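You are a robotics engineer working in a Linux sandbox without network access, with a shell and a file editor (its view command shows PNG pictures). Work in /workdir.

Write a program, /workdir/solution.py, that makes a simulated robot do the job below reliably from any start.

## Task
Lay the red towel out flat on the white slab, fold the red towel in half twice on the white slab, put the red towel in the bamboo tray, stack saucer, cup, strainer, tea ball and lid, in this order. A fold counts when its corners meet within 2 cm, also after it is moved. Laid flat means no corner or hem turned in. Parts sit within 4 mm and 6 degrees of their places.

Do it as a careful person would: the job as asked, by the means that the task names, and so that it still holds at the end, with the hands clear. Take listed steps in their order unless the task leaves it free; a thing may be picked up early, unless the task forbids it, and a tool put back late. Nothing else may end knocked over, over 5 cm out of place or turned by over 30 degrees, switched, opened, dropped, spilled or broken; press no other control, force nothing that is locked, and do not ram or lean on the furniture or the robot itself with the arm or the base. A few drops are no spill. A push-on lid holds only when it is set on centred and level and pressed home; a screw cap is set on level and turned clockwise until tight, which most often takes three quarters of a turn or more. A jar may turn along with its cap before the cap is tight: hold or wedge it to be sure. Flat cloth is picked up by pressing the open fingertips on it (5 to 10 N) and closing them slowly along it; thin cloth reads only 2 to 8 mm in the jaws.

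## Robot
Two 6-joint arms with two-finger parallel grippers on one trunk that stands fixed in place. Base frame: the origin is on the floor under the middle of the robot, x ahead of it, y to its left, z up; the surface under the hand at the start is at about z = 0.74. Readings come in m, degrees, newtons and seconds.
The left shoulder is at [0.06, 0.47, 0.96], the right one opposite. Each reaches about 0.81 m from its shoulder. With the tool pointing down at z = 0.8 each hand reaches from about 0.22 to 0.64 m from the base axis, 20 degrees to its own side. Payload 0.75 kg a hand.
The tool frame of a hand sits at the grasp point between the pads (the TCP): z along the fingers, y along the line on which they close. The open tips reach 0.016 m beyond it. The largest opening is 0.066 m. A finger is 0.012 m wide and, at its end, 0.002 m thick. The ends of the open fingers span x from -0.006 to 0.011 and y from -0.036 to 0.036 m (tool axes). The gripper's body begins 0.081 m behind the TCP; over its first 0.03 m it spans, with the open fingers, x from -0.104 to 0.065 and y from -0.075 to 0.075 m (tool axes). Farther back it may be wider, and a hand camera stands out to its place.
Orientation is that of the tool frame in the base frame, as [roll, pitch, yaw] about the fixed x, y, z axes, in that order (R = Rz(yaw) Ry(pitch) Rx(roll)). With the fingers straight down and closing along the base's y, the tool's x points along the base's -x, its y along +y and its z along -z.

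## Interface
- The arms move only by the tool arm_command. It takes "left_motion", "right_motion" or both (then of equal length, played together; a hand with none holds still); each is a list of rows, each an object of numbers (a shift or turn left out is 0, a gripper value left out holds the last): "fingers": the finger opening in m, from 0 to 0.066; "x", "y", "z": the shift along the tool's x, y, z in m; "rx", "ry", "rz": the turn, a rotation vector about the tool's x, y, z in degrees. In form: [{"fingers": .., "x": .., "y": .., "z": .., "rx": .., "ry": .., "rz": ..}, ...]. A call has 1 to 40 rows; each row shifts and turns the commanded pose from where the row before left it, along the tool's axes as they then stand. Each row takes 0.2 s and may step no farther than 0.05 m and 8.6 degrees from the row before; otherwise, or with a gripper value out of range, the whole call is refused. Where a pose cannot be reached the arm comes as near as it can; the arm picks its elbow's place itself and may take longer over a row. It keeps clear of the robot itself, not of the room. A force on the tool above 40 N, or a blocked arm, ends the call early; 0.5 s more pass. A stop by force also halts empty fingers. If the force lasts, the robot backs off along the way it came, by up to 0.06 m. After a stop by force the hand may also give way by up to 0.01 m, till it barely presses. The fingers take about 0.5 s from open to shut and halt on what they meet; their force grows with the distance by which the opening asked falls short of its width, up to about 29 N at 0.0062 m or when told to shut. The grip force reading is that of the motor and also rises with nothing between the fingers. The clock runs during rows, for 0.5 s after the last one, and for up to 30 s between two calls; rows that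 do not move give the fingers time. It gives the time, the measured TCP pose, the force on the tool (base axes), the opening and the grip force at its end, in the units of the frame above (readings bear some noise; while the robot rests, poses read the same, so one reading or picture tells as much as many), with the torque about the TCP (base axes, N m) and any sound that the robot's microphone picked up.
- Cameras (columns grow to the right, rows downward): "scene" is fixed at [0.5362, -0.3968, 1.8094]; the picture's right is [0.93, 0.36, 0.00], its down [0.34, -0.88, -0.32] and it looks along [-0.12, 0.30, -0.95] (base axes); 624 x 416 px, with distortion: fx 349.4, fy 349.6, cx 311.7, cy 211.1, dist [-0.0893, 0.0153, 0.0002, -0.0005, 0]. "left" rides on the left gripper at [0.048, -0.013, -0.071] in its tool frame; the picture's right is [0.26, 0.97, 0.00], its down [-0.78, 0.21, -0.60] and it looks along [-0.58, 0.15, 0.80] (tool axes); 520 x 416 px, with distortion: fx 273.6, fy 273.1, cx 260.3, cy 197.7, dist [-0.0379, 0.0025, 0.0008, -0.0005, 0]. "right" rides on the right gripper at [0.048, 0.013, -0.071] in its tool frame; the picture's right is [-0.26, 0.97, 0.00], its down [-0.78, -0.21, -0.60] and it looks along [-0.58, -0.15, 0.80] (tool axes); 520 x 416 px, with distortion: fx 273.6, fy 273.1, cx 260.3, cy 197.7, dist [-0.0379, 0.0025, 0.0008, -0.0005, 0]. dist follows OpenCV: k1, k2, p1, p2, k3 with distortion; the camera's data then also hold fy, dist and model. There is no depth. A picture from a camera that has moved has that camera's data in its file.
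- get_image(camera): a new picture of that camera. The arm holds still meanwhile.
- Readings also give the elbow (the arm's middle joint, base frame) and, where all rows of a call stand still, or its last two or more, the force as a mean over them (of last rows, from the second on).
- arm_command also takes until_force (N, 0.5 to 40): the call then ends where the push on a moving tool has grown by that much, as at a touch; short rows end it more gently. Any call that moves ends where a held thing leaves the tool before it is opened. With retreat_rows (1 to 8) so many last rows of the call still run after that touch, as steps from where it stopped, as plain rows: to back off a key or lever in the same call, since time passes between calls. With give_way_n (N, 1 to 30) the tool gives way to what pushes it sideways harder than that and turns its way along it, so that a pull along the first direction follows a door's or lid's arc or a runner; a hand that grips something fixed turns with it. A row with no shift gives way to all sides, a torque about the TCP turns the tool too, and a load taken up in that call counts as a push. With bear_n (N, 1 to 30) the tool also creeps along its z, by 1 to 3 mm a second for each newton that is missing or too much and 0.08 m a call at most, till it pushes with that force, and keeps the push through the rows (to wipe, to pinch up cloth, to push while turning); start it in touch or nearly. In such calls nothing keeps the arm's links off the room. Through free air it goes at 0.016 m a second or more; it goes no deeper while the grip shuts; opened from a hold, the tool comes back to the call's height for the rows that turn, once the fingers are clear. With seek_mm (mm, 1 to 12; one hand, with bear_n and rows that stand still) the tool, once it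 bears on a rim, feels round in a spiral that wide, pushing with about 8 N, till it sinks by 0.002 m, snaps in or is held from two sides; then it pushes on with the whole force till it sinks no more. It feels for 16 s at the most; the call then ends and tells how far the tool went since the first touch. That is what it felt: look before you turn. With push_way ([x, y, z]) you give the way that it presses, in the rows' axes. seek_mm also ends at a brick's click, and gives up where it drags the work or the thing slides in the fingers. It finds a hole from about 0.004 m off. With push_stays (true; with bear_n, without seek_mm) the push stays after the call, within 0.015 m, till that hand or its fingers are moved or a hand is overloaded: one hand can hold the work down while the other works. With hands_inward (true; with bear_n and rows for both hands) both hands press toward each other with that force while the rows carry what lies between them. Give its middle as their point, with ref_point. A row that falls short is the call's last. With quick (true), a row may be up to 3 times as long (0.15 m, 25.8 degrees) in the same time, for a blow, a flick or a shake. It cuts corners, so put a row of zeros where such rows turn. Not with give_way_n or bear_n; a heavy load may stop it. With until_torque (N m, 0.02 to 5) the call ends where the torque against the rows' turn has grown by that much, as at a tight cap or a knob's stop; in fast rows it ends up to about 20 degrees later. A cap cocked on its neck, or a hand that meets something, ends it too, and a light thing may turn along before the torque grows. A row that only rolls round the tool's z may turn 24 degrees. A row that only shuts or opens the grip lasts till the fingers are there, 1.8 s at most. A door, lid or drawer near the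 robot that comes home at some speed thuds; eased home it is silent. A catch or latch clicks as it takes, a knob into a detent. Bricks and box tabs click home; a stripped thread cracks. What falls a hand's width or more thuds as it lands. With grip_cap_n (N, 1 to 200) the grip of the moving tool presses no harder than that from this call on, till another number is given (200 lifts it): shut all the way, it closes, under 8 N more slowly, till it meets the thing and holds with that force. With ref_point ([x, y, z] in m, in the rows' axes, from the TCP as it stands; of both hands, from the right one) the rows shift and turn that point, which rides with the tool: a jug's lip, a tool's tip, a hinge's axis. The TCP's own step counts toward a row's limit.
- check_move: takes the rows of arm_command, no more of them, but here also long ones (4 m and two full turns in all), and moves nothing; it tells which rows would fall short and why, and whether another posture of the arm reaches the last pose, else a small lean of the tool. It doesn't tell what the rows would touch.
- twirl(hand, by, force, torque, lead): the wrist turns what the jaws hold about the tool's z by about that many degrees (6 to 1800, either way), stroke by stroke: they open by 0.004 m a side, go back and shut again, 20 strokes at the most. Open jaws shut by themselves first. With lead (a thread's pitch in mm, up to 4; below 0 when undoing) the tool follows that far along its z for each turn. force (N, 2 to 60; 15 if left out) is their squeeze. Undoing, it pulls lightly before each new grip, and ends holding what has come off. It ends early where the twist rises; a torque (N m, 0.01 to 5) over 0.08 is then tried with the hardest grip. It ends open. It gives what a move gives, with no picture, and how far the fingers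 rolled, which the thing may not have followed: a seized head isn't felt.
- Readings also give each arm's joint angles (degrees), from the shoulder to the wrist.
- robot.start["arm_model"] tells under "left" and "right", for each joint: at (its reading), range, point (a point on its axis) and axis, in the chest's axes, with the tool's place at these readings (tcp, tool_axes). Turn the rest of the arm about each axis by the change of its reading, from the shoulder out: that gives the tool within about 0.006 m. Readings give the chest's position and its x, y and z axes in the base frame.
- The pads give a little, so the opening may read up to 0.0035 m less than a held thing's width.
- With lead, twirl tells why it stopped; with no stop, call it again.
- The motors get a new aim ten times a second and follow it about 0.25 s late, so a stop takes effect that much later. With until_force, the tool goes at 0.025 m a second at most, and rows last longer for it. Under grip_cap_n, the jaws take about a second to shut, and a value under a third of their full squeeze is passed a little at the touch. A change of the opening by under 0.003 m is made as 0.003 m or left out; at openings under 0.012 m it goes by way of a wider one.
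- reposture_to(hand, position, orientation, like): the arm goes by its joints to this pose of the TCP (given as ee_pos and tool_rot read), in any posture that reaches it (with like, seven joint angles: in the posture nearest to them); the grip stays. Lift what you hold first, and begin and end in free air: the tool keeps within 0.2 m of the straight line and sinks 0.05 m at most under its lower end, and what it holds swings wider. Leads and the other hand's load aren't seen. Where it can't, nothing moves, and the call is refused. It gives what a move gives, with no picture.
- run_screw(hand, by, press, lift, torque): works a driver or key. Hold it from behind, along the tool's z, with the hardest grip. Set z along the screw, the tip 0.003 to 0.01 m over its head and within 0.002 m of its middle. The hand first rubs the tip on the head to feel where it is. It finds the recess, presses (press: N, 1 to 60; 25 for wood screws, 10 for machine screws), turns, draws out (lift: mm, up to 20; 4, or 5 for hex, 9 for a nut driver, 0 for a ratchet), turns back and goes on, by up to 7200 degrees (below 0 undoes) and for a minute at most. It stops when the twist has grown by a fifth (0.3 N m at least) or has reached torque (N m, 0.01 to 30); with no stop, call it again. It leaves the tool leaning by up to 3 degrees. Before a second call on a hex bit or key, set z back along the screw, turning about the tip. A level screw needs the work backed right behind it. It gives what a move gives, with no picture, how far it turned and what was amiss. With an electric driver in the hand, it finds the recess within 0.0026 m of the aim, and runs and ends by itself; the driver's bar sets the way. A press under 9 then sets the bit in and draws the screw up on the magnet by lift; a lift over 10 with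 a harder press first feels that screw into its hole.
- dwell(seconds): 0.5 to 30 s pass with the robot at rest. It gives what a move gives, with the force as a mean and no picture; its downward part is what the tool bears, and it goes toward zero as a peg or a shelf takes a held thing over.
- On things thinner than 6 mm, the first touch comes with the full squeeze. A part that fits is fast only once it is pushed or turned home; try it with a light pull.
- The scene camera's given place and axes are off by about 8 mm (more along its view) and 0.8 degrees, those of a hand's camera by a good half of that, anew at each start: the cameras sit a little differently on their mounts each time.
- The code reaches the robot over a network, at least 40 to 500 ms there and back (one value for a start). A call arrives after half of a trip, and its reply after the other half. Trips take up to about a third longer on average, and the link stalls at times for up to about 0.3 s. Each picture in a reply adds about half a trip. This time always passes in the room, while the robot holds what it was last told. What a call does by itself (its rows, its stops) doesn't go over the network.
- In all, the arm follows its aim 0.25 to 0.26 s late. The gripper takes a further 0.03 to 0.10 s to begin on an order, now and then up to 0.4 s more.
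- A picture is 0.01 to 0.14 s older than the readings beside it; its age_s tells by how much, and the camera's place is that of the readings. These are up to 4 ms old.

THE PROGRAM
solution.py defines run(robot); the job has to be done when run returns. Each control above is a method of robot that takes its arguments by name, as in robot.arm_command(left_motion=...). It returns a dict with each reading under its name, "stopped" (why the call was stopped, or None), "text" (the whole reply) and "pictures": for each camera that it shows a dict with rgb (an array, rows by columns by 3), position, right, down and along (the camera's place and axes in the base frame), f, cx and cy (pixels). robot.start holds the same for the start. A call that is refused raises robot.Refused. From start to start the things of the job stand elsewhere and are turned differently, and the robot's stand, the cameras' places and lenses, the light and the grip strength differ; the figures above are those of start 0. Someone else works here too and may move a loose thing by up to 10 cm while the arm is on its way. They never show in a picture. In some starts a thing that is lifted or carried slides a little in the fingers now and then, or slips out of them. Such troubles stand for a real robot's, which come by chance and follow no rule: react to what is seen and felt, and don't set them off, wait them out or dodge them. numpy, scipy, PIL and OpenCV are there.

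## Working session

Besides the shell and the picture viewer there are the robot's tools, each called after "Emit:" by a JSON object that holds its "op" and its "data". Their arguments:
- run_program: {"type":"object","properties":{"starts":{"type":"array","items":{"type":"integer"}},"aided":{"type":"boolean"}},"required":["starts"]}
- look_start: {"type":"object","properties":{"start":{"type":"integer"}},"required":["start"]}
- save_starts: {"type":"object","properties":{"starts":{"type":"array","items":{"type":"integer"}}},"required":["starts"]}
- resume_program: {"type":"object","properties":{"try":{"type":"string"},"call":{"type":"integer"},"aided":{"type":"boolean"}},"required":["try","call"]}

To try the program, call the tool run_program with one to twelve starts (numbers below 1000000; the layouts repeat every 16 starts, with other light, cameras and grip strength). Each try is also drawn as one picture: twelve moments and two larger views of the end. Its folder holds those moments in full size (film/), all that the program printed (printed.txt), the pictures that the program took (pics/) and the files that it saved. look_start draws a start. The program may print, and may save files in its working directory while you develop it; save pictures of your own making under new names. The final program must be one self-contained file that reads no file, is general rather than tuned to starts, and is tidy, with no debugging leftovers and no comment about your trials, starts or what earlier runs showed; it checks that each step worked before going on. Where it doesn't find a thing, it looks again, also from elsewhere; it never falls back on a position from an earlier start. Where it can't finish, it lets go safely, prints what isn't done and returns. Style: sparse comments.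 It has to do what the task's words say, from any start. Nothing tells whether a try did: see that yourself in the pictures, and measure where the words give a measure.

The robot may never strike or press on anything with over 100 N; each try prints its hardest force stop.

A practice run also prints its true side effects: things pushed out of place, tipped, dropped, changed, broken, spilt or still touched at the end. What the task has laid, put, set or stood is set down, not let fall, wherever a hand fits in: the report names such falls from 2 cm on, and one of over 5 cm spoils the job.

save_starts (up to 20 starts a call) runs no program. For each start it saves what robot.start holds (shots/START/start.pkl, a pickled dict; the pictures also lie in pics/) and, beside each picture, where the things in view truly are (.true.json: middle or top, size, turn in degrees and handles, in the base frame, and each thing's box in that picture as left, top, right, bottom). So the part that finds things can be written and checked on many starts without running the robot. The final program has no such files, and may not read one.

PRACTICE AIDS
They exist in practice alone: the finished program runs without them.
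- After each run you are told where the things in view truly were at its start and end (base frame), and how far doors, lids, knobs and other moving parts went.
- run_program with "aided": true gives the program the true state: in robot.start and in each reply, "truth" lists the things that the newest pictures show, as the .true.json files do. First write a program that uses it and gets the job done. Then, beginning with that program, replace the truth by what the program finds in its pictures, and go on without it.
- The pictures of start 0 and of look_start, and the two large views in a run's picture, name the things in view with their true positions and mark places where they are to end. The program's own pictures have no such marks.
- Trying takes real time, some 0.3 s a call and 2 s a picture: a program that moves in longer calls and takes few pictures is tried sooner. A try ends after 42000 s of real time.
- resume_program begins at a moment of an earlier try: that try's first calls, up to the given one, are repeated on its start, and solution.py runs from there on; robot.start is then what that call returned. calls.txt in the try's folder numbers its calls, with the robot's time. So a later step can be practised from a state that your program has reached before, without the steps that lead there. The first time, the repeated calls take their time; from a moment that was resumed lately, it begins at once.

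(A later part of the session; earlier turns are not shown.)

```bash
cd /workdir && cat src/base.py && cat src/cloth.py
```

```text
from functools import cached_property

import numpy as np
import cv2
from scipy import ndimage, optimize
from scipy.spatial.transform import Rotation as Rot

TIP = np.array([0.003, 0.0, 0.016])     # middle of the fingertips, tool axes
UPPER, FORE, WRIST = np.array([0.0595, 0.0, 0.3]), 0.3, 0.2
LOW = np.radians([-170, -100, 24, -170, 16, -172])
HIGH = np.radians([170, 68, 174, 170, 123, 172])
BAND = np.radians([0.12, 0.7, 0.4, 0.25, 0.22, 0.15])      # how far friction holds a joint behind its order
STIFF = np.array([45.0, 160, 140, 12, 35, 12])              # N m a radian
BODY_BALLS = [(x, y, -0.089, 0.017) for x in (-0.014, 0.014) for y in (-0.06, -0.03, 0, 0.03, 0.06)] + \
             [(-0.085, 0, -0.115, 0.031), (-0.045, 0, -0.125, 0.02), (0, 0, -0.125, 0.032), (0, 0, -0.16, 0.032)]
FINGER_BALLS = [(0.003, 0.001, 0.011, 0.006), (0.002, 0.005, -0.004, 0.011), (0.001, 0.008, -0.027, 0.018), (0, 0.008, -0.055, 0.027)]
SHUT_FINGERS = np.array([(x, s * y, z) for s in (-1, 1) for xs, y, z in (((-2, 9), 4, 16), ((-12, 14), 17, -14), ((-28, 26), 42, -45)) for x in xs]) / 1000
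OPEN = 0.066
SLAB = (0.4, 0.5)
UP = np.array([0.0, 0.0, 1.0])


class Trouble(Exception):
    pass


class Slip(Exception):
    pass


# ---------------------------------------------------------------- geometry

def unit(v):
    v = np.asarray(v, float)
    return v / max(np.linalg.norm(v), 1e-9)


def dist(a, b):
    return float(np.linalg.norm(np.asarray(a)[:2] - np.asarray(b)[:2]))


def heading(v):
    return np.degrees(np.arctan2(v[1], v[0]))


def direction(deg):
    return np.array([np.cos(np.radians(deg)), np.sin(np.radians(deg)), 0.0])


def wrap(angle, period=360.0):
    return (angle + period / 2) % period - period / 2


def at(p, z):
    return np.array([p[0], p[1], z], float)


def about_y(a):
    c, s = np.cos(a), np.sin(a)
    return np.array([[c, 0, s], [0, 1, 0], [-s, 0, c]])


def about_z(a):
    c, s = np.cos(a), np.sin(a)
    return np.array([[c, -s, 0], [s, c, 0], [0, 0, 1]])


def turned(vector):
    return cv2.Rodrigues(np.array(vector, float))[0]


def turn_between(Ra, Rb):
    return Rot.from_matrix(Ra.T @ Rb).as_rotvec()


def tool(yaw, tilt=0.0, spin=0.0):
    """Fingers down, leaning by tilt toward the heading yaw and closing across it, then spun about their own axis."""
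    return about_z(np.radians(yaw)) @ about_y(np.radians(180 - tilt)) @ about_z(np.radians(spin))


# ---------------------------------------------------------------- arms

class Hand:
    """Poses are those of the fingertips' middle; joint vectors are in radians, without the offsets the motors don't see."""

    def __init__(self, name, start):
        self.name, self.side = name, 1.0 if name == 'left' else -1.0
        self.shoulder = np.array(start['chest position'], float) + start['arm_model'][name]['point'][1]
        self.offset, self.shift = np.zeros(6), np.zeros(3)
        self.mount = self.load = None
        self.read(start)
        self.order = self.aim = self.slack = self.q

    def links(self, q):
        upper = about_z(q[0]) @ about_y(q[1])
        fore = upper @ about_y(q[2])
        R = fore @ about_z(q[3]) @ about_y(q[4]) @ about_z(q[5])
        elbow = self.shoulder + self.shift + upper @ UPPER
        wrist = elbow + FORE * fore[:, 2]
        return elbow, wrist, wrist + WRIST * R[:, 2], R

    def forward(self, q):
        _, _, tcp, R = self.links(q)
        return tcp + R @ TIP, R

    def inverse(self, tip, R, near):
        w = tip - R @ TIP - WRIST * R[:, 2] - self.shoulder - self.shift
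        upper, crook = np.linalg.norm(UPPER), np.arctan2(UPPER[0], UPPER[2])
        bend = np.arccos(np.clip((w @ w - upper ** 2 - FORE ** 2) / (2 * upper * FORE), -1, 1))
        rise = np.arctan2(np.hypot(w[0], w[1]), w[2]) - np.arctan2(FORE * np.sin(bend), upper + FORE * np.cos(bend))
        arm = [np.arctan2(w[1], w[0]), rise - crook, bend + crook]
        M = (about_z(arm[0]) @ about_y(arm[1] + arm[2])).T @ R
        a, b, c = np.arctan2(M[1, 2], M[0, 2]), np.arccos(np.clip(M[2, 2], -1, 1)), np.arctan2(M[2, 1], -M[2, 0])
        return near + wrap(np.array(arm + [a, b, c]) - near, 2 * np.pi)

    def read(self, reply):
        n, s = self.name, -self.side
        j = reply[n + '_joint angles']
        R = Rot.from_euler('xyz', reply[n + '_tool_rot'], degrees=True).as_matrix()
        rough = np.radians([s * j[0], j[1], j[3], s * j[4], j[5], s * j[6]])
        fine = self.inverse(reply[n + '_ee_pos'] + self.shift + R @ TIP, R, rough)
        self.q = fine if np.abs(fine - rough).max() < 0.01 else rough
        self.gap, self.force = reply[n + '_finger_gap'], np.array(reply[n + '_ft_force'], float)

    def order_for(self, aim, gain=1.0):
        """The order that brings the joints to aim: friction holds each a dead band behind its order, at slack."""
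        change = aim - self.slack
        moves = np.abs(change) > 0.15 * BAND
        self.slack = np.where(moves, self.slack + change, self.slack)
        self.order = np.where(moves, self.slack + np.sign(change) * BAND - (1 - gain) * change, self.order)
        self.aim = aim
        return self.order

    def row(self, a, b):
        (_, _, p, R), (_, _, p2, R2) = self.links(a), self.links(b)
        return [*map(float, R.T @ (p2 - p)), *map(float, np.degrees(turn_between(R, R2)))]

    def pushing(self, q, force):
        """The aim at which the soft joints push with this force where the fingertips are held up at q."""
        tip = self.forward(q)[0]
        return q + np.array([(self.forward(q + 1e-4 * e)[0] - tip) @ force for e in np.eye(6)]) / 1e-4 / STIFF

    @property
    def pose(self):
        return self.forward(self.q + self.offset)

    @property
    def tip(self):
        return self.pose[0]

    @property
    def goal(self):
        return self.forward(self.aim + self.offset)

    def bearing(self, p):
        return heading(np.asarray(p)[:2] - self.shoulder[:2])

    def reaches(self, tip, R, spare=0.0):
        q = self.inverse(np.asarray(tip, float), R, np.array([0, 0, 1, 0, 1.0, 0]))
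        return bool(np.all(q > LOW + np.radians(spare)) and np.all(q < HIGH - np.radians(spare)))

    def tilt_for(self, tip, yaw, wish=0.0):
        """The tilt nearest to wish with which tip is reached with ease, or None."""
        tilts = sorted(np.arange(-45.0, 80.0), key=lambda t: abs(t - wish))
        return next((t for t in tilts if self.reaches(tip, tool(yaw, t), 4)), None)

    def lean(self, tip, yaw=None, wish=0.0):
        yaw = self.bearing(tip) if yaw is None else yaw
        tilt = self.tilt_for(tip, yaw, wish)
        if tilt is None:
            raise Trouble(f'the {self.name} hand does not reach {np.round(tip, 2)}')
        return tool(yaw, tilt)

    def ease(self, tip, R, spare=4.0):
        """R, leant toward or away from the shoulder by as little as the reach needs."""
        axis = np.cross(direction(self.bearing(tip)), UP)
        for tilt in sorted(np.radians(np.arange(-60.0, 80.0, 2)), key=abs):
            if self.reaches(tip, turned(tilt * axis) @ R, spare):
                return turned(tilt * axis) @ R
        raise Trouble(f'the {self.name} hand does not reach {np.round(tip, 2)}')

    def balls(self, tip, R, gap=OPEN):
        """Centres and radii of balls that fill the hand and the forearm."""
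        fingers = [(x, s * (gap / 2 + y), z, r) for s in (-1, 1) for x, y, z, r in FINGER_BALLS]
        own = np.array(BODY_BALLS + fingers + [(0.05, -0.013 * self.side, -0.073, 0.017)])
        elbow, wrist, tcp, _ = self.links(self.inverse(np.asarray(tip, float), R, np.array([0, 0, 1, 0, 1.0, 0])))
        return np.r_[tcp + own[:, :3] @ R.T, np.linspace(wrist, elbow, 7)], np.r_[own[:, 3], [0.035] * 7]


def space(a, b):
    """Least distance between two sets of balls."""
    return float((np.linalg.norm(a[0][:, None] - b[0], axis=2) - a[1][:, None] - b[1]).min())


class Rig:
    def __init__(self, robot):
        self.robot = robot
        self.left, self.right = Hand('left', robot.start), Hand('right', robot.start)
        self.hands = (self.left, self.right)
        self.last = robot.start
        self.table = 0.74
        self.scene = self.slab = self.slab_yaw = self.border = None
        self.white = {}

    def spacing(self, steps):
        states = {h: steps.get(h, (h.q, None)) for h in self.hands}
        return space(*(h.balls(*h.forward(q + h.offset), opening or h.gap) for h, (q, opening) in states.items()))

    def send(self, tracks, free=True, gain=1.0, **options):
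        """tracks: hand -> [(joints, opening)], one a row. True if all rows were played."""
        rows, longest = {h: [] for h in tracks}, np.array([0.045, 7.8]) * (3.2 if options.get('quick') else 1)
        if min(self.spacing(dict(zip(tracks, steps))) for steps in zip(*tracks.values())) < min(self.spacing({}) - 0.004, 0):
            raise Trouble('the hands would meet')
        for steps in zip(*tracks.values()):
            before = {h: h.order for h in tracks}
            moves = {h: h.order_for(aim, gain) - before[h] for h, (aim, _) in zip(tracks, steps)}
            for n in range(1, 200):
                parts = [[h.row(before[h] + moves[h] * k / n, before[h] + moves[h] * (k + 1) / n) for k in range(n)] for h in tracks]
                if np.all(np.linalg.norm(np.reshape(parts, (-1, 2, 3)), axis=2) < longest):
                    break
            for h, own, (_, opening) in zip(tracks, parts, steps):
                grip = {} if opening is None else {'fingers': float(np.clip(opening, 0, OPEN))}
                rows[h] += [dict(zip(('x', 'y', 'z', 'rx', 'ry', 'rz'), row), **grip) for row in own]
        played = True
        for k in range(0, len(rows[h]), 40):
            if played:
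                self.last = self.robot.arm_command(**{h.name + '_motion': r[k:k + 40] for h, r in rows.items()}, **options)
                played = not (self.last['stopped'] or 'short by' in self.last['text'])
        for h in self.hands:
            h.read(self.last)
        for h in tracks:
            if not played:
                h.order = h.aim = h.slack = h.q
            elif free:
                h.order, h.slack = h.order + h.q - h.slack, h.q
        return played

    def go(self, goals, step=0.03, turn=6.0, rest=0, press=0.0, **options):
        """goals: hand -> (tip, rotation, opening) or a list of such; None keeps a value. The hands move together."""
        goals = {h: g if isinstance(g, list) else [g] for h, g in goals.items()}
        tracks = {h: [] for h in goals}
        now = {h: h.goal for h in goals}
        for k in range(len(next(iter(goals.values())))):
            legs, n = {}, 1
            for h, g in goals.items():
                tip, R, opening = (tuple(g[k]) + (None, None))[:3]
                tip, R = now[h][0] if tip is None else np.asarray(tip, float), now[h][1] if R is None else R
                legs[h] = (*now[h], tip, turn_between(now[h][1], R), opening)
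                n = max(n, np.linalg.norm(tip - now[h][0]) / step, np.degrees(np.linalg.norm(legs[h][3])) / turn)
                now[h] = (tip, R)
            n = int(np.ceil(n - 1e-6))
            for h, (a, Ra, b, w, opening) in legs.items():
                for i in range(1, n + 1):
                    near, tip = (tracks[h][-1][0] if tracks[h] else h.aim) + h.offset, a + (b - a) * i / n
                    q = h.inverse(tip, h.ease(tip, Ra @ turned(w * i / n), 0), near)
                    tracks[h].append((q - h.offset, opening))
        if press:
            tracks, options['free'] = {h: [(h.pushing(q, -press * UP), opening) for q, opening in t] for h, t in tracks.items()}, False
        return self.send({h: t + [t[-1]] * rest for h, t in tracks.items()}, **options)

    def settle(self, hands, within=0.0015, tries=3, height=None):
        """Repeats the last aim till the fingertips are there, within that much aside and that height."""
        for _ in range(tries):
            off = [h for h in hands if dist(h.tip, h.goal[0]) > within or abs(h.tip[2] - h.goal[0][2]) > (height or within)]
            if off:
                self.send({h: [(h.aim, None)] * 2 for h in off}, gain=0.5)

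    def fingers(self, hands, opening, **options):
        """Moves only the fingers, and waits till they stand."""
        for _ in range(6):
            before = [h.gap for h in hands]
            self.last = self.robot.arm_command(**{h.name + '_motion': [{'fingers': float(opening)}] for h in hands}, **options)
            for h in self.hands:
                h.read(self.last)
            if all(abs(h.gap - gap) < 0.0004 or abs(h.gap - opening) < 0.001 for h, gap in zip(hands, before)):
                break

    def picture(self, camera):
        return self.robot.get_image(camera=camera)['pictures'][camera]

    def look(self, hand=None):
        return self.place(View(self.picture(hand.name if hand else 'scene'), hand))

    def place(self, view):
        hand = view.hand
        if self.scene is None:
            return view
        view.white = self.white[hand]
        view.clear = np.ones(view.rgb.shape[:2], np.uint8)
        if hand:
            _, _, tcp, R = hand.links(hand.q + hand.offset)
            view.p, view.R = tcp + R @ hand.mount[0], R @ hand.mount[1]
            if hand.gap > 0.02:
                view.clear[hand.fingers] = 0
            else:
                cv2.fillConvexPoly(view.clear, cv2.convexHull(view.pixels(tcp + SHUT_FINGERS @ R.T).astype(np.int32)), 0)
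        else:
            view.p, view.R = self.scene
        return view


# ---------------------------------------------------------------- seeing the towel

LONG, SHORT = 0.39, 0.27


def redness(rgb):
    r, g, b = np.moveaxis(rgb, -1, 0)
    return (r - g - 1.35 * np.maximum(g - b, 0)) / (r + 0.08)


class Top:
    """What a view shows of a level square, as seen from above: rows run along x, columns along y."""

    def __init__(self, view, centre, half, step):
        self.view, self.step, self.origin = view, step, np.asarray(centre, float) - [half, half, 0]
        n = int(2 * half / step)
        pixels = view.pixels(self.places(np.stack(np.meshgrid(np.arange(n), np.arange(n)), -1))).astype(np.float32)
        self.rgb = cv2.remap(view.rgb, pixels, None, cv2.INTER_LINEAR).astype(np.float32) / view.white
        self.seen = cv2.remap(view.clear, pixels, None, cv2.INTER_NEAREST) > 0

    @cached_property
    def open(self):
        return self.shaped(self.seen, cv2.MORPH_ERODE, 0.008)

    @cached_property
    def red(self):
        return redness(self.rgb)

    @cached_property
    def cloth(self):
        pink = self.shaped((self.red > 0.075) & (self.rgb[..., 0] - self.rgb[..., 1] > 0.03) & self.seen, cv2.MORPH_OPEN, 0.002)
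        red = self.shaped(pink & (self.red > 0.3), cv2.MORPH_OPEN, 0.004)
        return ndimage.binary_fill_holes(ndimage.binary_propagation(red, mask=self.shaped(pink, cv2.MORPH_CLOSE, 0.012)))

    @cached_property
    def points(self):
        return self.places(np.argwhere(self.cloth)[:, ::-1])

    @cached_property
    def rim(self):
        """Points of the cloth's outline where it is in plain view, and the ways into the cloth from them."""
        pieces = [np.zeros((2, 0, 3))]
        for line in self.outlines():
            inward = np.cross(UP, np.roll(line, -5, 0) - np.roll(line, 5, 0)) / 0.01
            pieces.append(np.array([line, inward])[:, self.value(self.open, line) > 0.99])
        return np.concatenate(pieces, 1)

    def shaped(self, mask, how, width):
        n = int(width / self.step) | 1
        disc = cv2.getStructuringElement(cv2.MORPH_ELLIPSE, (n, n))
        return cv2.morphologyEx(mask.astype(np.uint8), how, disc, borderType=cv2.BORDER_CONSTANT, borderValue=0) > 0

    def places(self, pixels):
        pixels = np.asarray(pixels, float)
        return self.origin + self.step * np.stack([pixels[..., 1], pixels[..., 0], 0 * pixels[..., 0]], -1)

    def pixels(self, places):
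        return (np.asarray(places, float) - self.origin)[..., 1::-1] / self.step

    def value(self, image, places):
        return sample(image.astype(np.float32), self.pixels(places))

    def outlines(self):
        """Of each piece of cloth, counter-clockwise, a point a millimetre."""
        for line in cv2.findContours(self.cloth.astype(np.uint8), cv2.RETR_EXTERNAL, cv2.CHAIN_APPROX_NONE)[0]:
            if cv2.contourArea(line) * self.step ** 2 > 5e-4:
                line = self.places(ndimage.gaussian_filter1d(line[:, 0].astype(float), 0.8, axis=0, mode='wrap'))
                line = np.r_[line, line[:1]]
                way = np.r_[0, np.cumsum(np.linalg.norm(np.diff(line, axis=0), axis=1))]
                yield np.array([np.interp(np.arange(0, way[-1], 0.001), way, k) for k in line.T]).T

    def grain(self, places):
        """Heading of the stripes there, up to a quarter turn, and how clear it is."""
        smooth = cv2.GaussianBlur(self.red, (0, 0), 0.0008 / self.step)
        slope = self.value(cv2.Sobel(smooth, -1, 0, 1), places) + 1j * self.value(cv2.Sobel(smooth, -1, 1, 0), places)
        total = np.sum(slope ** 4 / (np.abs(slope) ** 2 + 1e-9))
        return np.degrees(np.angle(total)) / 4, abs(total) / (np.sum(np.abs(slope) ** 2) + 1e-9)


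def angles_of(line, span):
    """The inner angle at each point of an outline, between the points that many before and after it."""
    ahead, behind = np.roll(line, -span, 0) - line, np.roll(line, span, 0) - line
    return np.degrees(np.arctan2(np.cross(ahead, behind)[:, 2], np.sum(ahead * behind, 1))) % 360


def straight(points):
    """Middle and direction of the line through the points, and how far they stray from it."""
    middle = points.mean(0)
    way = np.linalg.svd(points - middle)[2][0]
    way *= np.sign(way @ (points[-1] - points[0]))
    return middle, way, float(np.sqrt(np.mean(np.cross(points - middle, way)[:, 2] ** 2)))


class Corner:
    """Where two straight edges of the outline meet. flaw is under 1 for a corner of the towel; ear is how much of its tip is missing."""

    def __init__(self, top, line, k):
        legs = [line[(k + s * np.arange(16, 46)) % len(line)] for s in (1, -1)]
        legs = [leg[top.value(top.open, leg) > 0.99] for leg in legs]
        self.flaw, self.point = np.inf, line[k]
        if min(map(len, legs)) < 12:
            return
        (p, a, bent_a), (q, b, bent_b) = map(straight, legs)
        self.point = p + a * np.cross(q - p, b)[2] / (np.cross(a, b)[2] + 1e-9)
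        self.edges, self.inward = (a, b), unit(a + b)
        self.ear = float(np.linalg.norm(line - self.point, axis=1).min())
        steps = np.arange(0.008, 0.05, 0.001)
        inside = self.point + steps[:, None, None] * a + steps[:, None] * b
        grain, clear = top.grain(inside[top.value(top.cloth & top.open, inside) > 0.99])
        self.flaws = np.array([abs(np.degrees(np.arccos(np.clip(a @ b, -1, 1))) - 90) / 20, max(bent_a, bent_b) / 0.002, self.ear / 0.022,
                               abs(wrap(grain - heading(self.inward) - 45, 90)) / 14, (1 - clear) / 0.7])
        self.flaw = float(self.flaws.max() + 0.1 * self.flaws.sum()) / 1.3


def find_corners(top):
    found = []
    for line in top.outlines():
        angle = angles_of(line, 28)
        peaks = (angle < 135) & (angle == ndimage.minimum_filter1d(angle, 35, mode='wrap')) & (top.value(top.open, line) > 0.99)
        found += [Corner(top, line, k) for k in np.nonzero(peaks)[0]]
    return sorted((c for c in found if c.flaw < 3), key=lambda c: c.flaw)


def box_of(top):
    """Corners of the least rectangle round the cloth, counter-clockwise."""
    box = np.array([at(p, top.origin[2]) for p in cv2.boxPoints(cv2.minAreaRect(top.points[:, :2].astype(np.float32)))])
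    return box if np.cross(box[1] - box[0], box[2] - box[1])[2] > 0 else box[::-1]


class Sheet:
    """The cloth as a four-cornered shape of this size (across, along the heading about yaw).

    Corners run counter-clockwise from the far left one, and each side follows its corner.
    lack is what each side falls short of its length, waist the same between the sides (along, across); depth runs through the middle."""

    def __init__(self, top, size=(LONG, SHORT), yaw=0.0):
        line, box = max(top.outlines(), key=len), box_of(top)
        self.share = len(top.points) * top.step ** 2 / np.prod(size)
        self.yaw = yaw + wrap(heading(box[1] - box[0]) - yaw, 90)
        ends = [int(np.argmax(line @ direction(self.yaw + turn))) for turn in (45, 135, 225, 315)]
        sides = [np.roll(line, -a, 0)[:(b - a) % len(line) + 1] - line[a] for a, b in zip(ends, np.roll(ends, -1))]
        self.corners, self.angles = line[ends], ndimage.minimum_filter1d(angles_of(line, 20), 9, mode='wrap')[ends]
        self.lack = np.tile(size[::-1], 2) - [np.linalg.norm(side[-1]) for side in sides]
        self.dents = np.array([np.abs(np.cross(side, unit(side[-1]))[:, 2]).max() for side in sides])
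        self.lines = [straight(start + side[len(side) // 6:len(side) - len(side) // 6])[:2] for start, side in zip(self.corners, sides)]
        self.waist = [size[1 - k] - abs((self.lines[1 - k][0] - self.lines[3 - k][0]) @ direction(self.yaw + 90 * k)) for k in (0, 1)]
        far = line - self.lines[3][0]
        self.depth = np.cross(self.lines[3][1], far)[np.abs(far @ self.lines[3][1]) < 0.03, 2].max(initial=0)
        k = int(size[0] > size[1])
        self.yaw = yaw + wrap(heading(self.lines[k][1] - self.lines[k + 2][1]) - yaw, 90)
        self.middle = at(sum((self.lines[1 - k][0] + self.lines[3 - k][0]) @ way / 2 * way for k in (0, 1) for way in [direction(self.yaw + 90 * k)]), line[0, 2])
        print('   sheet %.3f yaw %.0f' % (self.share, self.yaw), self.angles.round(), (self.lack * 1000).round(), (self.dents * 1000).round(), (np.array(self.waist) * 1000).round(), round(self.depth * 1000)) #D


def edge_between(left, right):
    """Middle, heading into the cloth and width."""
    return (left + right) / 2, heading(left - right) - 90, dist(left, right)
```

```bash
cd /workdir && cat src/towel.py && cat src/flat.py && cat src/tray.py
```

```text
# ---------------------------------------------------------------- handling the towel

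BITE = 0.022        # how far inside a corner the fingers close


def holds(h):
    return 0.0007 < h.gap < 0.016


def other(rig, h):
    return rig.right if h is rig.left else rig.left


def nearer_hand(rig, p):
    return min(rig.hands, key=lambda h: dist(h.shoulder, p))


def nearest_x(rig):
    return max(rig.slab[0] - 0.2, 0.245)


def has_room(rig, points):
    """Whether a hand there keeps clear of the robot's stand and the tea things."""
    return (points[..., 0] > nearest_x(rig) - 0.015) & (points[..., 1] < rig.border - 0.03)


def carry(h, p, tilt=0.0, yaw=None):
    p = np.array(p, float)
    return p, h.lean(p, yaw, tilt)


def draw(rig, path, **options):
    """Moves hands that hold the towel through these poses. Raises Slip if one loses it."""
    for _ in range(3):
        played = rig.go({h: [poses[h] for poses in path] for h in path[0]}, **options)
        if not all(holds(h) for h in path[0]):
            print('   SLIP', [(h.gap, h.tip) for h in path[0]]) #D
            raise Slip
        if played:
            break
        path = path[int(np.argmin([sum(np.linalg.norm(h.tip - poses[h][0]) for h in poses) for poses in path])):]


def overview(rig):
    top = Top(rig.look(), rig.slab + [0, -0.1, 0.001], 0.56, 0.002)
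    if not top.cloth.any():
        raise Trouble('the towel was not found')
    return top


def stand_back(rig):
    """An overview with the hands out of the way. Notes how far the tea things reach onto the slab."""
    park(rig)
    top = overview(rig)
    dark = (top.rgb[..., 0] < 0.6) & top.seen & ~top.shaped(top.cloth, cv2.MORPH_DILATE, 0.012)
    slab = cv2.fillConvexPoly(np.zeros(dark.shape, np.uint8), top.pixels(rectangle(rig.slab, rig.slab_yaw, SLAB, 0)).astype(np.int32), 1)
    patches, count = ndimage.label(top.shaped(dark & (slab > 0), cv2.MORPH_OPEN, 0.014))
    spans = [top.places(np.argwhere(patches == k + 1)[:, ::-1])[:, 1] - rig.slab[1] for k in range(count)]
    rig.border = rig.slab[1] + max(min([0.24] + [y.min() for y in spans if y.max() > 0.235]), 0.12)
    return top


def facing(h, p, distance=0.12):
    """A pose from which the open fingers point at p."""
    tools = [tool(h.bearing(p), tilt) for tilt in sorted(range(-40, 60, 2), key=abs)]
    R = next((R for R in tools if h.reaches(p - distance * R[:, 2], R, 4)), None)
    if R is None:
        raise Slip
    return p - distance * R[:, 2], R, OPEN


def hover(rig, spots):
    """A close view of each hand's spot."""
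    rig.go({h: facing(h, at(p, rig.table)) for h, p in spots.items()})
    return {h: Top(rig.look(h), at(p, rig.table + 0.001), 0.15, 0.001) for h, p in spots.items()}


def pinch(rig, poses, force=1.0):
    """Gathers the cloth with the fingertips on the table, and eases off to shut them."""
    rig.go({h: [(p + 0.05 * UP, R, OPEN), (p + 0.012 * UP, R)] for h, (p, R) in poses.items()})
    rig.settle(poses, 0.002)
    rig.go({h: (p - 0.002 * UP, R) for h, (p, R) in poses.items()}, step=0.005, free=False)
    down = {h: h.aim for h in poses}
    e1 = {h: h.tip - poses[h][0] for h in poses} #D
    for _ in range(3):
        rows = int(max(h.gap for h in poses) / 0.009) + 1
        if rig.send({h: [(h.pushing(down[h], -force * UP), w) for w in [None, *np.linspace(h.gap, 0.014, rows + 1)[1:]]] for h in poses}, free=False):
            break
    for _ in range(3):
        if rig.send({h: [(down[h], 0)] * 2 for h in poses}, free=False):
            break
    for h in poses: print('  pinch', h.name, poses[h][0][:2], 'tilt %.0f' % np.degrees(np.arccos(-poses[h][1][2, 2])), 'down', (e1[h] * 1000).round(1), 'shut', ((h.tip - poses[h][0]) * 1000).round(1), 'gap', h.gap, 't', rig.last['clock']) #D
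    return all(holds(h) for h in poses)


def let_go(rig, hands):
    rig.go({h: [(None, None, max(h.gap, 0.012)), (None, None, max(h.gap, 0.024)), (h.tip + 0.05 * UP,),
                (*carry(h, at(h.tip, max(h.tip[2] + 0.05, rig.table + 0.12))), OPEN)] for h in hands}, step=0.02)


def put_down(rig):
    """Draws what the hands hold down onto the table and lets go."""
    holding = [h for h in rig.hands if holds(h)]
    for hands in [h for h in rig.hands if h not in holding], holding:
        if hands and hands is holding and hands[0].tip[2] > rig.table + 0.04:
            middle = np.mean([h.tip for h in hands], 0)
            end = at([0.3 if middle[0] > 0.42 else 0.5, 0.06 * sum(h.side for h in hands) - 0.02], rig.table + 0.03)
            rig.go({h: (h.tip + end - middle,) for h in hands}, step=0.02, free=False)
        if hands:
            rig.fingers(hands, 0.03)
            rig.go({h: (at(h.tip, max(h.tip[2], rig.table + 0.14)),) for h in hands})
            park(rig, hands)


def slide(rig, start, goal, spots):
    """Moves the towel from start to goal (centre, heading) under fingertips pressed on each hand's spot (ahead, left)."""
    def poses(share, height):
        centre, yaw = (a + share * (b - a) for a, b in zip(start, goal))
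        places = {h: at(centre + ahead * direction(yaw) + left * direction(yaw + 90), rig.table + height) for h, (ahead, left) in spots.items()}
        return {h: (p, h.ease(p, tool(yaw - (start[1] + goal[1]) / 2 - 45 * h.side), 1), 0.03) for h, p in places.items()}

    for height in (0.08, 0.015):
        rig.go(poses(0, height))
    rig.go(poses(0, -0.004), step=0.006, free=False)
    rig.go({h: [poses(share, -0.004)[h] for share in (0.33, 0.67, 1)] for h in spots}, step=0.01, free=False)
    rig.go(poses(1, 0.06), step=0.015)


def pull(rig, sheet, shift):
    """Draws the spread towel along the table by its leading side. Gives it as it lies then."""
    centre, spot = sheet.corners.mean(0), unit(at(shift, 0)) * [0.07, 0.15, 0]
    slide(rig, (centre, 0.0), (centre + shift + 0.008 * unit(shift), 0.0), {nearer_hand(rig, centre + spot + shift): spot[:2]})
    return Sheet(stand_back(rig))


# ---------------------------------------------------------------- laying the towel flat

DIAGONAL = float(np.hypot(LONG, SHORT))


def lane(rig):
    """Where the middle between the hands keeps clear of the tea things."""
    return min(rig.slab[1] - 0.02, rig.border - 0.25, 0.02)


def near_hem(rig):
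    return max(rig.slab[0] - 0.195, 0.275)


def end_of(rig, top, way):
    """The cloth's farthest point that way with room for a hand, and the way into the cloth from there."""
    cloth = top.points
    free = cloth[has_room(rig, cloth)]
    if not len(free):
        raise Slip
    point = free[np.argmax(free @ way)]
    return point, unit(cloth[np.linalg.norm(cloth - point, axis=1) < 0.045].mean(0) - point)


def straddling(rig, h, p, inward):
    """A pose with the fingertips level, on both sides of the line from p inward as nearly as the arm can."""
    p = at(p, rig.table)
    off = wrap(heading(inward) - h.bearing(p), 180)
    for share in np.linspace(1, 0, 10):
        yaw = h.bearing(p) + share * off
        tilt = h.tilt_for(p, yaw)
        if tilt is not None and abs(tilt) <= (20 if share else 46):
            return p, tool(yaw, tilt)
    raise Slip


def take_open_corner(rig, top):
    """Grips a corner that lies open to view. Gives the hand, or None."""
    def handy(c, h):
        return has_room(rig, c.point) and dist(c.point + BITE * c.inward, h.shoulder) < 0.69

    for guess in [c for c in find_corners(top) if handy(c, nearer_hand(rig, c.point))][:3]:
        h = nearer_hand(rig, guess.point)
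        park(rig, [other(rig, h)])
        for c in find_corners(hover(rig, {h: guess.point + BITE * guess.inward})[h]):
            if c.flaw < 1.2 and handy(c, h):
                if pinch(rig, {h: straddling(rig, h, c.point + (BITE + c.ear / 2) * c.inward, c.inward)}):
                    return h
                let_go(rig, [h])
                break


def take_end(rig, h, guess, way):
    """Grips the cloth at its farthest point that way."""
    for bite in (BITE, BITE + 0.01, BITE + 0.02):
        for _ in range(4):
            point, inward = end_of(rig, hover(rig, {h: guess})[h], way)
            guess, moved = point, dist(point, guess)
            if moved < 0.03:
                break
        print('   end', point[:2], from_corner(rig, point)) #D
        if pinch(rig, {h: straddling(rig, h, point + bite * inward, inward)}):
            return
        let_go(rig, [h])
    raise Slip


def take_near_end(rig, top):
    way = unit([-1.0, -0.2, 0])
    point = end_of(rig, top, way)[0]
    h = nearer_hand(rig, point)
    park(rig, [other(rig, h)])
    take_end(rig, h, point, way)
    return h


def take_top_layer(rig, top):
    """A pinch in the middle of folded cloth takes its top layer alone."""
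    middle = top.points[ndimage.distance_transform_edt(top.cloth)[top.cloth].argmax()]
    h, floor = nearer_hand(rig, middle), 0.006 * (rig.slab[1] - middle[1] > 0.33)
    for force in (2.0, 4.0, 6.0):
        if pinch(rig, {h: carry(h, at(middle, rig.table + floor + 0.003))}, force):
            return h
        let_go(rig, [h])
    raise Slip


def hang_length(rig, h):
    """How far the towel hangs down from this hand, as the other hand sees it."""
    watcher = other(rig, h)
    rig.go({watcher: carry(watcher, [0.36, 0.4 * watcher.side, rig.table + 0.24], 35, -100 * watcher.side)})
    view, drops = rig.look(watcher), np.arange(0.1, 0.5, 0.003)
    pixels = view.pixels(h.tip - drops[:, None, None] * UP + np.arange(-0.12, 0.12, 0.003)[:, None] * direction(0))
    red = (redness(sample(view.rgb.astype(np.float32), pixels) / view.white) > 0.25) & view.within(pixels)
    patches, count = ndimage.label(ndimage.binary_dilation(ndimage.binary_opening(red), iterations=3))
    return drops[(patches == 1 + np.bincount(patches.ravel())[1:].argmax()).any(1)].max() if count else 0.3


def trail(rig, h):
    """Lets the towel hang out from the hand, and draws its tail out on the table. Gives its length, the tail's likely place and its way."""
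    near = np.array([nearest_x(rig) + 0.02, min(-0.14 * h.side, rig.border - 0.06), rig.table])
    far = at([near[0] + 0.235, min(near[1] + 0.3 * h.side, rig.border - 0.08)], rig.table)
    draw(rig, [{h: carry(h, p, tilt)} for p, tilt in ((at(h.tip, max(h.tip[2], rig.table + 0.15)), 15),
                                                      (at((h.tip + near) / 2, rig.table + 0.47), 35), (near + 0.49 * UP, 45))])
    length = np.clip(hang_length(rig, h) + 0.02, 0.22, DIAGONAL - BITE)
    print('  hangs %.3f' % length, lowest(rig, h)) #D
    draw(rig, [{h: carry(h, near + share * (far - near) + (length - sunk) * UP, tilt)} for share, sunk, tilt in
               ((0, -0.02, 45), (0.32, 0.025, 40), (0.74, 0.1, 35), (1, 0.18, 30))], step=0.02)
    return length, near + np.interp(length, (0.22, 0.35), (0.55, 0.37)) * (far - near), unit(near - far)


def abreast(rig, x, height, width, tilt):
    return {h: carry(h, [x, lane(rig) + h.side * width / 2, rig.table + height], tilt, -50 * h.side) for h in rig.hands}


def stretch(rig, height, least, most):
    """Draws the towel taut between the hands. Gives their distance."""
    x = nearest_x(rig) + 0.275
    draw(rig, [{h: carry(h, at(h.tip, max(h.tip[2], rig.table + 0.14)), 10) for h in rig.hands}, abreast(rig, x, height, least, 35)], step=0.025)
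    for width in np.arange(least + 0.02, most + 0.001, 0.02):
        draw(rig, [abreast(rig, x, height, width, 35)], step=0.006, free=False)
        if width - dist(rig.left.tip, rig.right.tip) > 0.014:
            break
    print('  taut %.3f' % dist(rig.left.tip, rig.right.tip), held_corners(rig)) #D
    return dist(rig.left.tip, rig.right.tip)


def take_diagonal(rig, h):
    """Hung up by any point, the towel has a corner lowest. The hands take that in turn till they hold a diagonal, and lay it down."""
    for turn in range(6):
        length, tail, way = trail(rig, h)
        if length < 0.32:
            put_down_at = carry(h, at(h.tip, rig.table + 0.03))
            draw(rig, [{h: put_down_at}])
            let_go(rig, [h])
            tail = end_of(rig, stand_back(rig), way)[0]
            h = nearer_hand(rig, tail - [0, 0.08 * h.side, 0])
            take_end(rig, h, tail, way)
            continue
        take_end(rig, other(rig, h), tail, way)
        width = stretch(rig, 0.27, 0.34 if length > 0.4 else 0.26, 0.44)
        draw(rig, [abreast(rig, nearest_x(rig) + ahead, height, width - 0.01, tilt) for ahead, height, tilt in
                   ((0.315, 0.23, 35), (0.235, 0.16, 30), (0.075, 0.05, 10), (0.015, 0.015, 0))], step=0.02)
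        if width > DIAGONAL - 0.06 - 0.012 * turn:
            return
        let_go(rig, [h])
        park(rig, [h])
        h = other(rig, h)
    raise Slip


def peak_way(h):
    return unit([1.0, 0.6 * h.side, 0])


def take_long_edge(rig):
    """Laid down by its diagonal the towel has two peaks. The stripes tell the upper one, which the hand on its side takes."""
    top = overview(rig)
    middle = at((rig.left.tip + rig.right.tip) / 2, top.origin[2])
    grain = top.grain(middle + np.mgrid[0.05:0.125:0.002, -0.045:0.045:0.002, 0:1].reshape(3, -1).T)[0]
    peaks = {h: end_of(rig, top, peak_way(h))[0] for h in rig.hands}
    h = min(peaks, key=lambda h: abs(wrap(grain - heading(peaks[h] - other(rig, h).tip), 90)))
    let_go(rig, [h])
    take_end(rig, h, peaks[h], peak_way(h))


def lay_out(rig):
    """Swings the towel down by the long edge that the hands hold, and draws it toward the robot."""
    width, end = stretch(rig, 0.33, 0.28, 0.38), near_hem(rig) + 0.025
    draw(rig, [abreast(rig, 0.68, height, width - 0.012, 35) for height in (0.31, 0.292)], rest=4)
    draw(rig, [abreast(rig, x, height, width - 0.012, tilt) for x, height, tilt in ((0.565, 0.25, 30), (0.455, 0.18, 20), (0.405, 0.13, 15))], step=0.15, turn=20, quick=True)
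    draw(rig, [abreast(rig, end + share * (0.405 - end), height, width - 0.006, 10) for share, height in ((0.5, 0.06), (0.2, 0.025), (0, 0.012))], step=0.018)
    let_go(rig, rig.hands)


def sweep(rig, h, origin, yaw, pin, path, gap):
    """One hand holds the towel down at pin while this one's fingertips graze it along the same threads.

    Places are (way from origin toward yaw, way to this hand's side, height)."""
    holder = other(rig, h)

    def pose(hand, place, lift=0.0):
        p = at(origin + place[0] * direction(yaw) + place[1] * direction(yaw + 90 * h.side), rig.table + place[2] + lift)
        p[:2] = max(p[0], 0.272), min(p[1], rig.border - 0.035)
        if hand is holder:
            return p, hand.lean(p, 0.3 * hand.bearing(p) - 63 * hand.side, 30), gap if pin[0] == 0 else 0.036
        along_hem = path[0][0] == path[1][0]
        R = tool(yaw - 90 * h.side, np.interp(place[1], (0.04, 0.19), (25, -10))) if along_hem else tool(yaw + 25 * h.side)
        return p, h.ease(p, R, 2), gap

    rig.go({holder: pose(holder, pin, 0.08), h: pose(h, path[0], 0.08)})
    rig.go({holder: pose(holder, pin), h: pose(h, path[0], 0.012)}, step=0.014, free=False)
    rig.go({holder: pose(holder, pin)}, rest=1, press=9)
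    rig.go({h: [pose(h, place) for place in path]}, step=0.012, free=False)
    print('  swept', h.name, len(path), ((holder.tip - pose(holder, pin)[0]) * 1000).round(1), ((h.tip - h.goal[0]) * 1000).round(1)) #D
    rig.go({holder: pose(holder, pin, 0.08), h: pose(h, path[-1], 0.08)})


def sweep_out(rig, sheet, k, height):
    """Sweeps along the long hem over corner k, out over the left (4) or right side (5), or out over the near hem (6)."""
    print('  HEM', k) #D
    if k < 4:
        side = 3 if k in (0, 3) else 1
        (middle, way), inside, end = sheet.lines[side], 0.026 * (2 - side), LONG / 2 + max(sheet.lack[side], 0) / 2 + 0.01
        if side == 1:
            middle, way = sheet.lines[3][0] - sheet.depth * direction(heading(sheet.lines[3][1]) - 90), sheet.lines[3][1]
        sweep(rig, rig.hands[k // 2], middle, heading(way) - 90, (inside, -0.13, 0), [(inside, 0.02 * side, height), (inside, end, height)], 0.036)
    elif k < 6:
        sweep(rig, rig.hands[k - 4], sheet.middle, sheet.yaw, (0, -0.12, 0), [(0, 0.06, height), (0, LONG / 2 + sheet.waist[1] / 2, height)], OPEN)
    else:
        (middle, way), start = sheet.lines[3], min(2 * (SHORT - sheet.depth) + 0.028, 0.09)
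        sweep(rig, other(rig, nearer_hand(rig, middle)), middle, heading(way) - 90, (-0.026, -0.012, 0), [(start - SHORT, 0, height), (0.005 - SHORT, 0, height)], 0.06)


def close_corners(rig, sheet):
    """Where the corners lie as seen from close by, and which of them are turned in."""
    points, turned_in = sheet.corners.copy(), np.ones(4, bool)
    for pair in ((0, 2), (1, 3)):
        tops = hover(rig, {h: points[k] + 0.015 * unit(points.mean(0) - points[k]) for h, k in zip(rig.hands, pair)})
        for h, k in zip(rig.hands, pair):
            c = next((c for c in find_corners(tops[h]) if dist(c.point, points[k]) < 0.035 and c.flaws[0] < 1.3), None)
            print('   corner', k, c and (round(c.ear * 1000, 1), c.flaws.round(1), from_corner(rig, c.point))) #D
            if c:
                points[k], turned_in[k] = c.point, c.ear > (0.0095 if k in (1, 2) else 0.007)
    return points, turned_in


def square_up(rig, sheet, y, within):
    """Slides the towel to its place on the slab if it lies farther off than that. Gives it as it lies then."""
    middle, yaw, _ = edge_between(*sheet.corners[[0, 3]])
    goal = at([near_hem(rig) + SHORT, y], middle[2])
    if abs(yaw) > 11:
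        slide(rig, (middle, yaw), (goal, 0.0), {h: (-0.11, 0.13 * h.side) for h in rig.hands})
        return Sheet(stand_back(rig))
    return pull(rig, sheet, goal - middle) if dist(middle, goal) > within else sheet


def smooth(rig):
    """Sweeps out the worst corner or side, ever closer to the table, for as long as that helps. Gives the sheet and whether it lies flat."""
    before, vain, last = np.full(7, np.inf), np.zeros(7, int), None
    for steps_left in range(11, -1, -1):
        sheet = Sheet(stand_back(rig))
        if sheet.share < 0.55 or abs(sheet.lack[3]) > 0.09:
            break
        sheet = square_up(rig, sheet, lane(rig), 0.035)
        flaws = np.maximum(sheet.lack, 0) + 0.5 * sheet.dents
        faults = np.r_[flaws + np.roll(flaws, 1) + 0.001 * np.maximum(sheet.angles - 105, 0), [2 * sheet.waist[1]] * 2, 8 * (SHORT - 0.006 - sheet.depth)]
        if sheet.share > 0.955 and sheet.lack.max() < 0.025 and sheet.dents.max() < 0.02:
            points, turned_in = close_corners(rig, sheet)
            short = np.tile([SHORT, LONG], 2) - np.linalg.norm(points - np.roll(points, -1, 0), axis=1)
            print('   short', (short * 1000).round()) #D
            if not turned_in.any() and max(*short, *sheet.waist) < 0.013 and sheet.dents.max() < 0.016:
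                return sheet, True
            faults[:4] += 0.06 * turned_in
        if last is not None:
            vain[last] += faults[last] > 0.8 * before[last]
        worth = faults * [0.7, 1, 1, 0.7, 1, 1, 1] * (vain < [2, 2, 2, 2, 1, 1, 2]) * 0.7 ** vain
        last, before = int(worth.argmax()), faults
        if worth[last] < 0.45 * faults.max() or not steps_left:
            break
        sweep_out(rig, sheet, last, 0.0008 if vain[last] else 0.002)
    return sheet, False


def flatten(rig, folded):
    top = stand_back(rig)
    if Sheet(top).share < 0.9 or not folded:
        take_diagonal(rig, take_open_corner(rig, top) or take_near_end(rig, top) if not folded else take_top_layer(rig, top))
        take_long_edge(rig)
        lay_out(rig)
    sheet, flat = smooth(rig)
    if not flat:
        raise Slip
    for _ in range(2):
        spots = (sheet.corners - rig.slab) @ about_z(rig.slab_yaw)
        room = at(np.array(SLAB) / 2 - 0.006, 1)
        shift = np.maximum(-room - spots.min(0), 0) + np.minimum(room - spots.max(0), 0)
        shift[1] = min(shift[1], rig.border - 0.015 - sheet.corners[:, 1].max())
        if np.linalg.norm(shift) > 0.005:
            sheet = pull(rig, sheet, shift)
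    return sheet


# ---------------------------------------------------------------- the tray

TRAY, WALL = (0.26, 0.2), 0.007


def find_box(top, mask, size):
    """Centre and heading of the rectangle of this size that mask fills best, and how well (1 at most)."""
    n = len(mask)
    inner = tuple(int(round(s / top.step)) | 1 for s in size[::-1])
    outer = tuple(s + 2 * int(0.012 / top.step) for s in inner)
    best = (-1.0, None, 0.0)
    for steps in (np.arange(-88.0, 90, 4), np.arange(-3, 3.1, 0.5)):
        for yaw in best[2] + steps:
            M = cv2.getRotationMatrix2D((n / 2, n / 2), -yaw, 1)
            level = cv2.warpAffine(mask.astype(np.float32), M, (n, n))
            a, b = (cv2.boxFilter(level, -1, k, normalize=False, borderType=cv2.BORDER_CONSTANT) for k in (inner, outer))
            score = a / np.prod(inner) - 0.5 * (b - a) / (np.prod(outer) - np.prod(inner))
            if score.max() > best[0]:
                spot = np.argwhere(score > score.max() - 0.005).mean(0)
                best = (score.max(), top.places(cv2.invertAffineTransform(M) @ [spot[1], spot[0], 1]), yaw)
    return best[1], wrap(best[2] + 30, 180) - 30, best[0]


def tray_in(view, around):
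    top = Top(view, around + 0.018 * UP, 0.4, 0.003)
    wood = top.seen & bamboo(cv2.GaussianBlur(top.rgb, (0, 0), 1))
    filled = ndimage.binary_fill_holes(top.shaped(wood | top.cloth, cv2.MORPH_CLOSE, 0.012))
    filled &= ndimage.distance_transform_edt(~top.shaped(wood, cv2.MORPH_OPEN, 0.009)) * top.step < 0.09
    centre, yaw, fit = find_box(top, np.where(top.seen, filled * (1 - 0.3 * top.cloth), 0.4), TRAY)
    print('   tray', centre, yaw, round(fit, 2)) #D
    return (at(centre, around[2]), yaw) if fit > 0.55 else None


def find_tray(rig):
    """Centre of the tray and heading of its long side."""
    h, beside = rig.right, rig.slab - [0, 0.38, 0]
    rough = tray_in(rig.look(), beside)
    spots = [rough[0] if rough else beside, beside + [0.1, -0.12, 0], beside + [0, 0.15, 0]]
    for _ in range(6):
        spot = spots.pop(0)
        rig.go({h: (*carry(h, spot + [-0.08, 0, 0.33], 0, 0), OPEN)}, rest=1)
        found = tray_in(rig.look(h), spot)
        if found and dist(found[0], spot) < 0.04:
            return found
        spots = [found[0]] + spots if found else spots + [spot]
    raise Trouble('the tray was not found')


def slide_tray(rig, goal, within):
    """Draws the tray by the middle of its right rim to goal (centre, heading). Gives where it took it from."""
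    h, first = rig.right, None
    for _ in range(5):
        now = find_tray(rig)
        if dist(now[0], goal[0]) < within and abs(now[1] - goal[1]) < 6:
            return first or now
        stages = [[a + share * (b - a) for a, b in zip(now, goal)] for share in np.linspace(0, 1, 5)]
        (p, R), *path = [(c - (TRAY[1] - WALL) / 2 * direction(yaw + 90) + 0.011 * UP, tool(yaw)) for c, yaw in stages]
        rig.go({h: [(p + 0.1 * UP, R, 0.036), (p + 0.03 * UP,)]})
        rig.settle([h], 0.003)
        rig.go({h: (p,)}, step=0.012, free=False)
        rig.fingers([h], 0)
        if 0.003 < h.gap < 0.012:
            first = first or now
            rig.go({h: [(p + 0.002 * UP, R) for p, R in path]}, step=0.02, turn=4, free=False)
        rig.fingers([h], 0.024)
        rig.go({h: (h.goal[0] + 0.1 * UP,)})
    raise Trouble('the tray could not be moved')


def aside(rig):
    """The tray's place while the towel is worked on."""
    return np.array([rig.slab[0] + 0.01, min(-0.52, rig.slab[1] - 0.48), rig.table]), TOWARD
```

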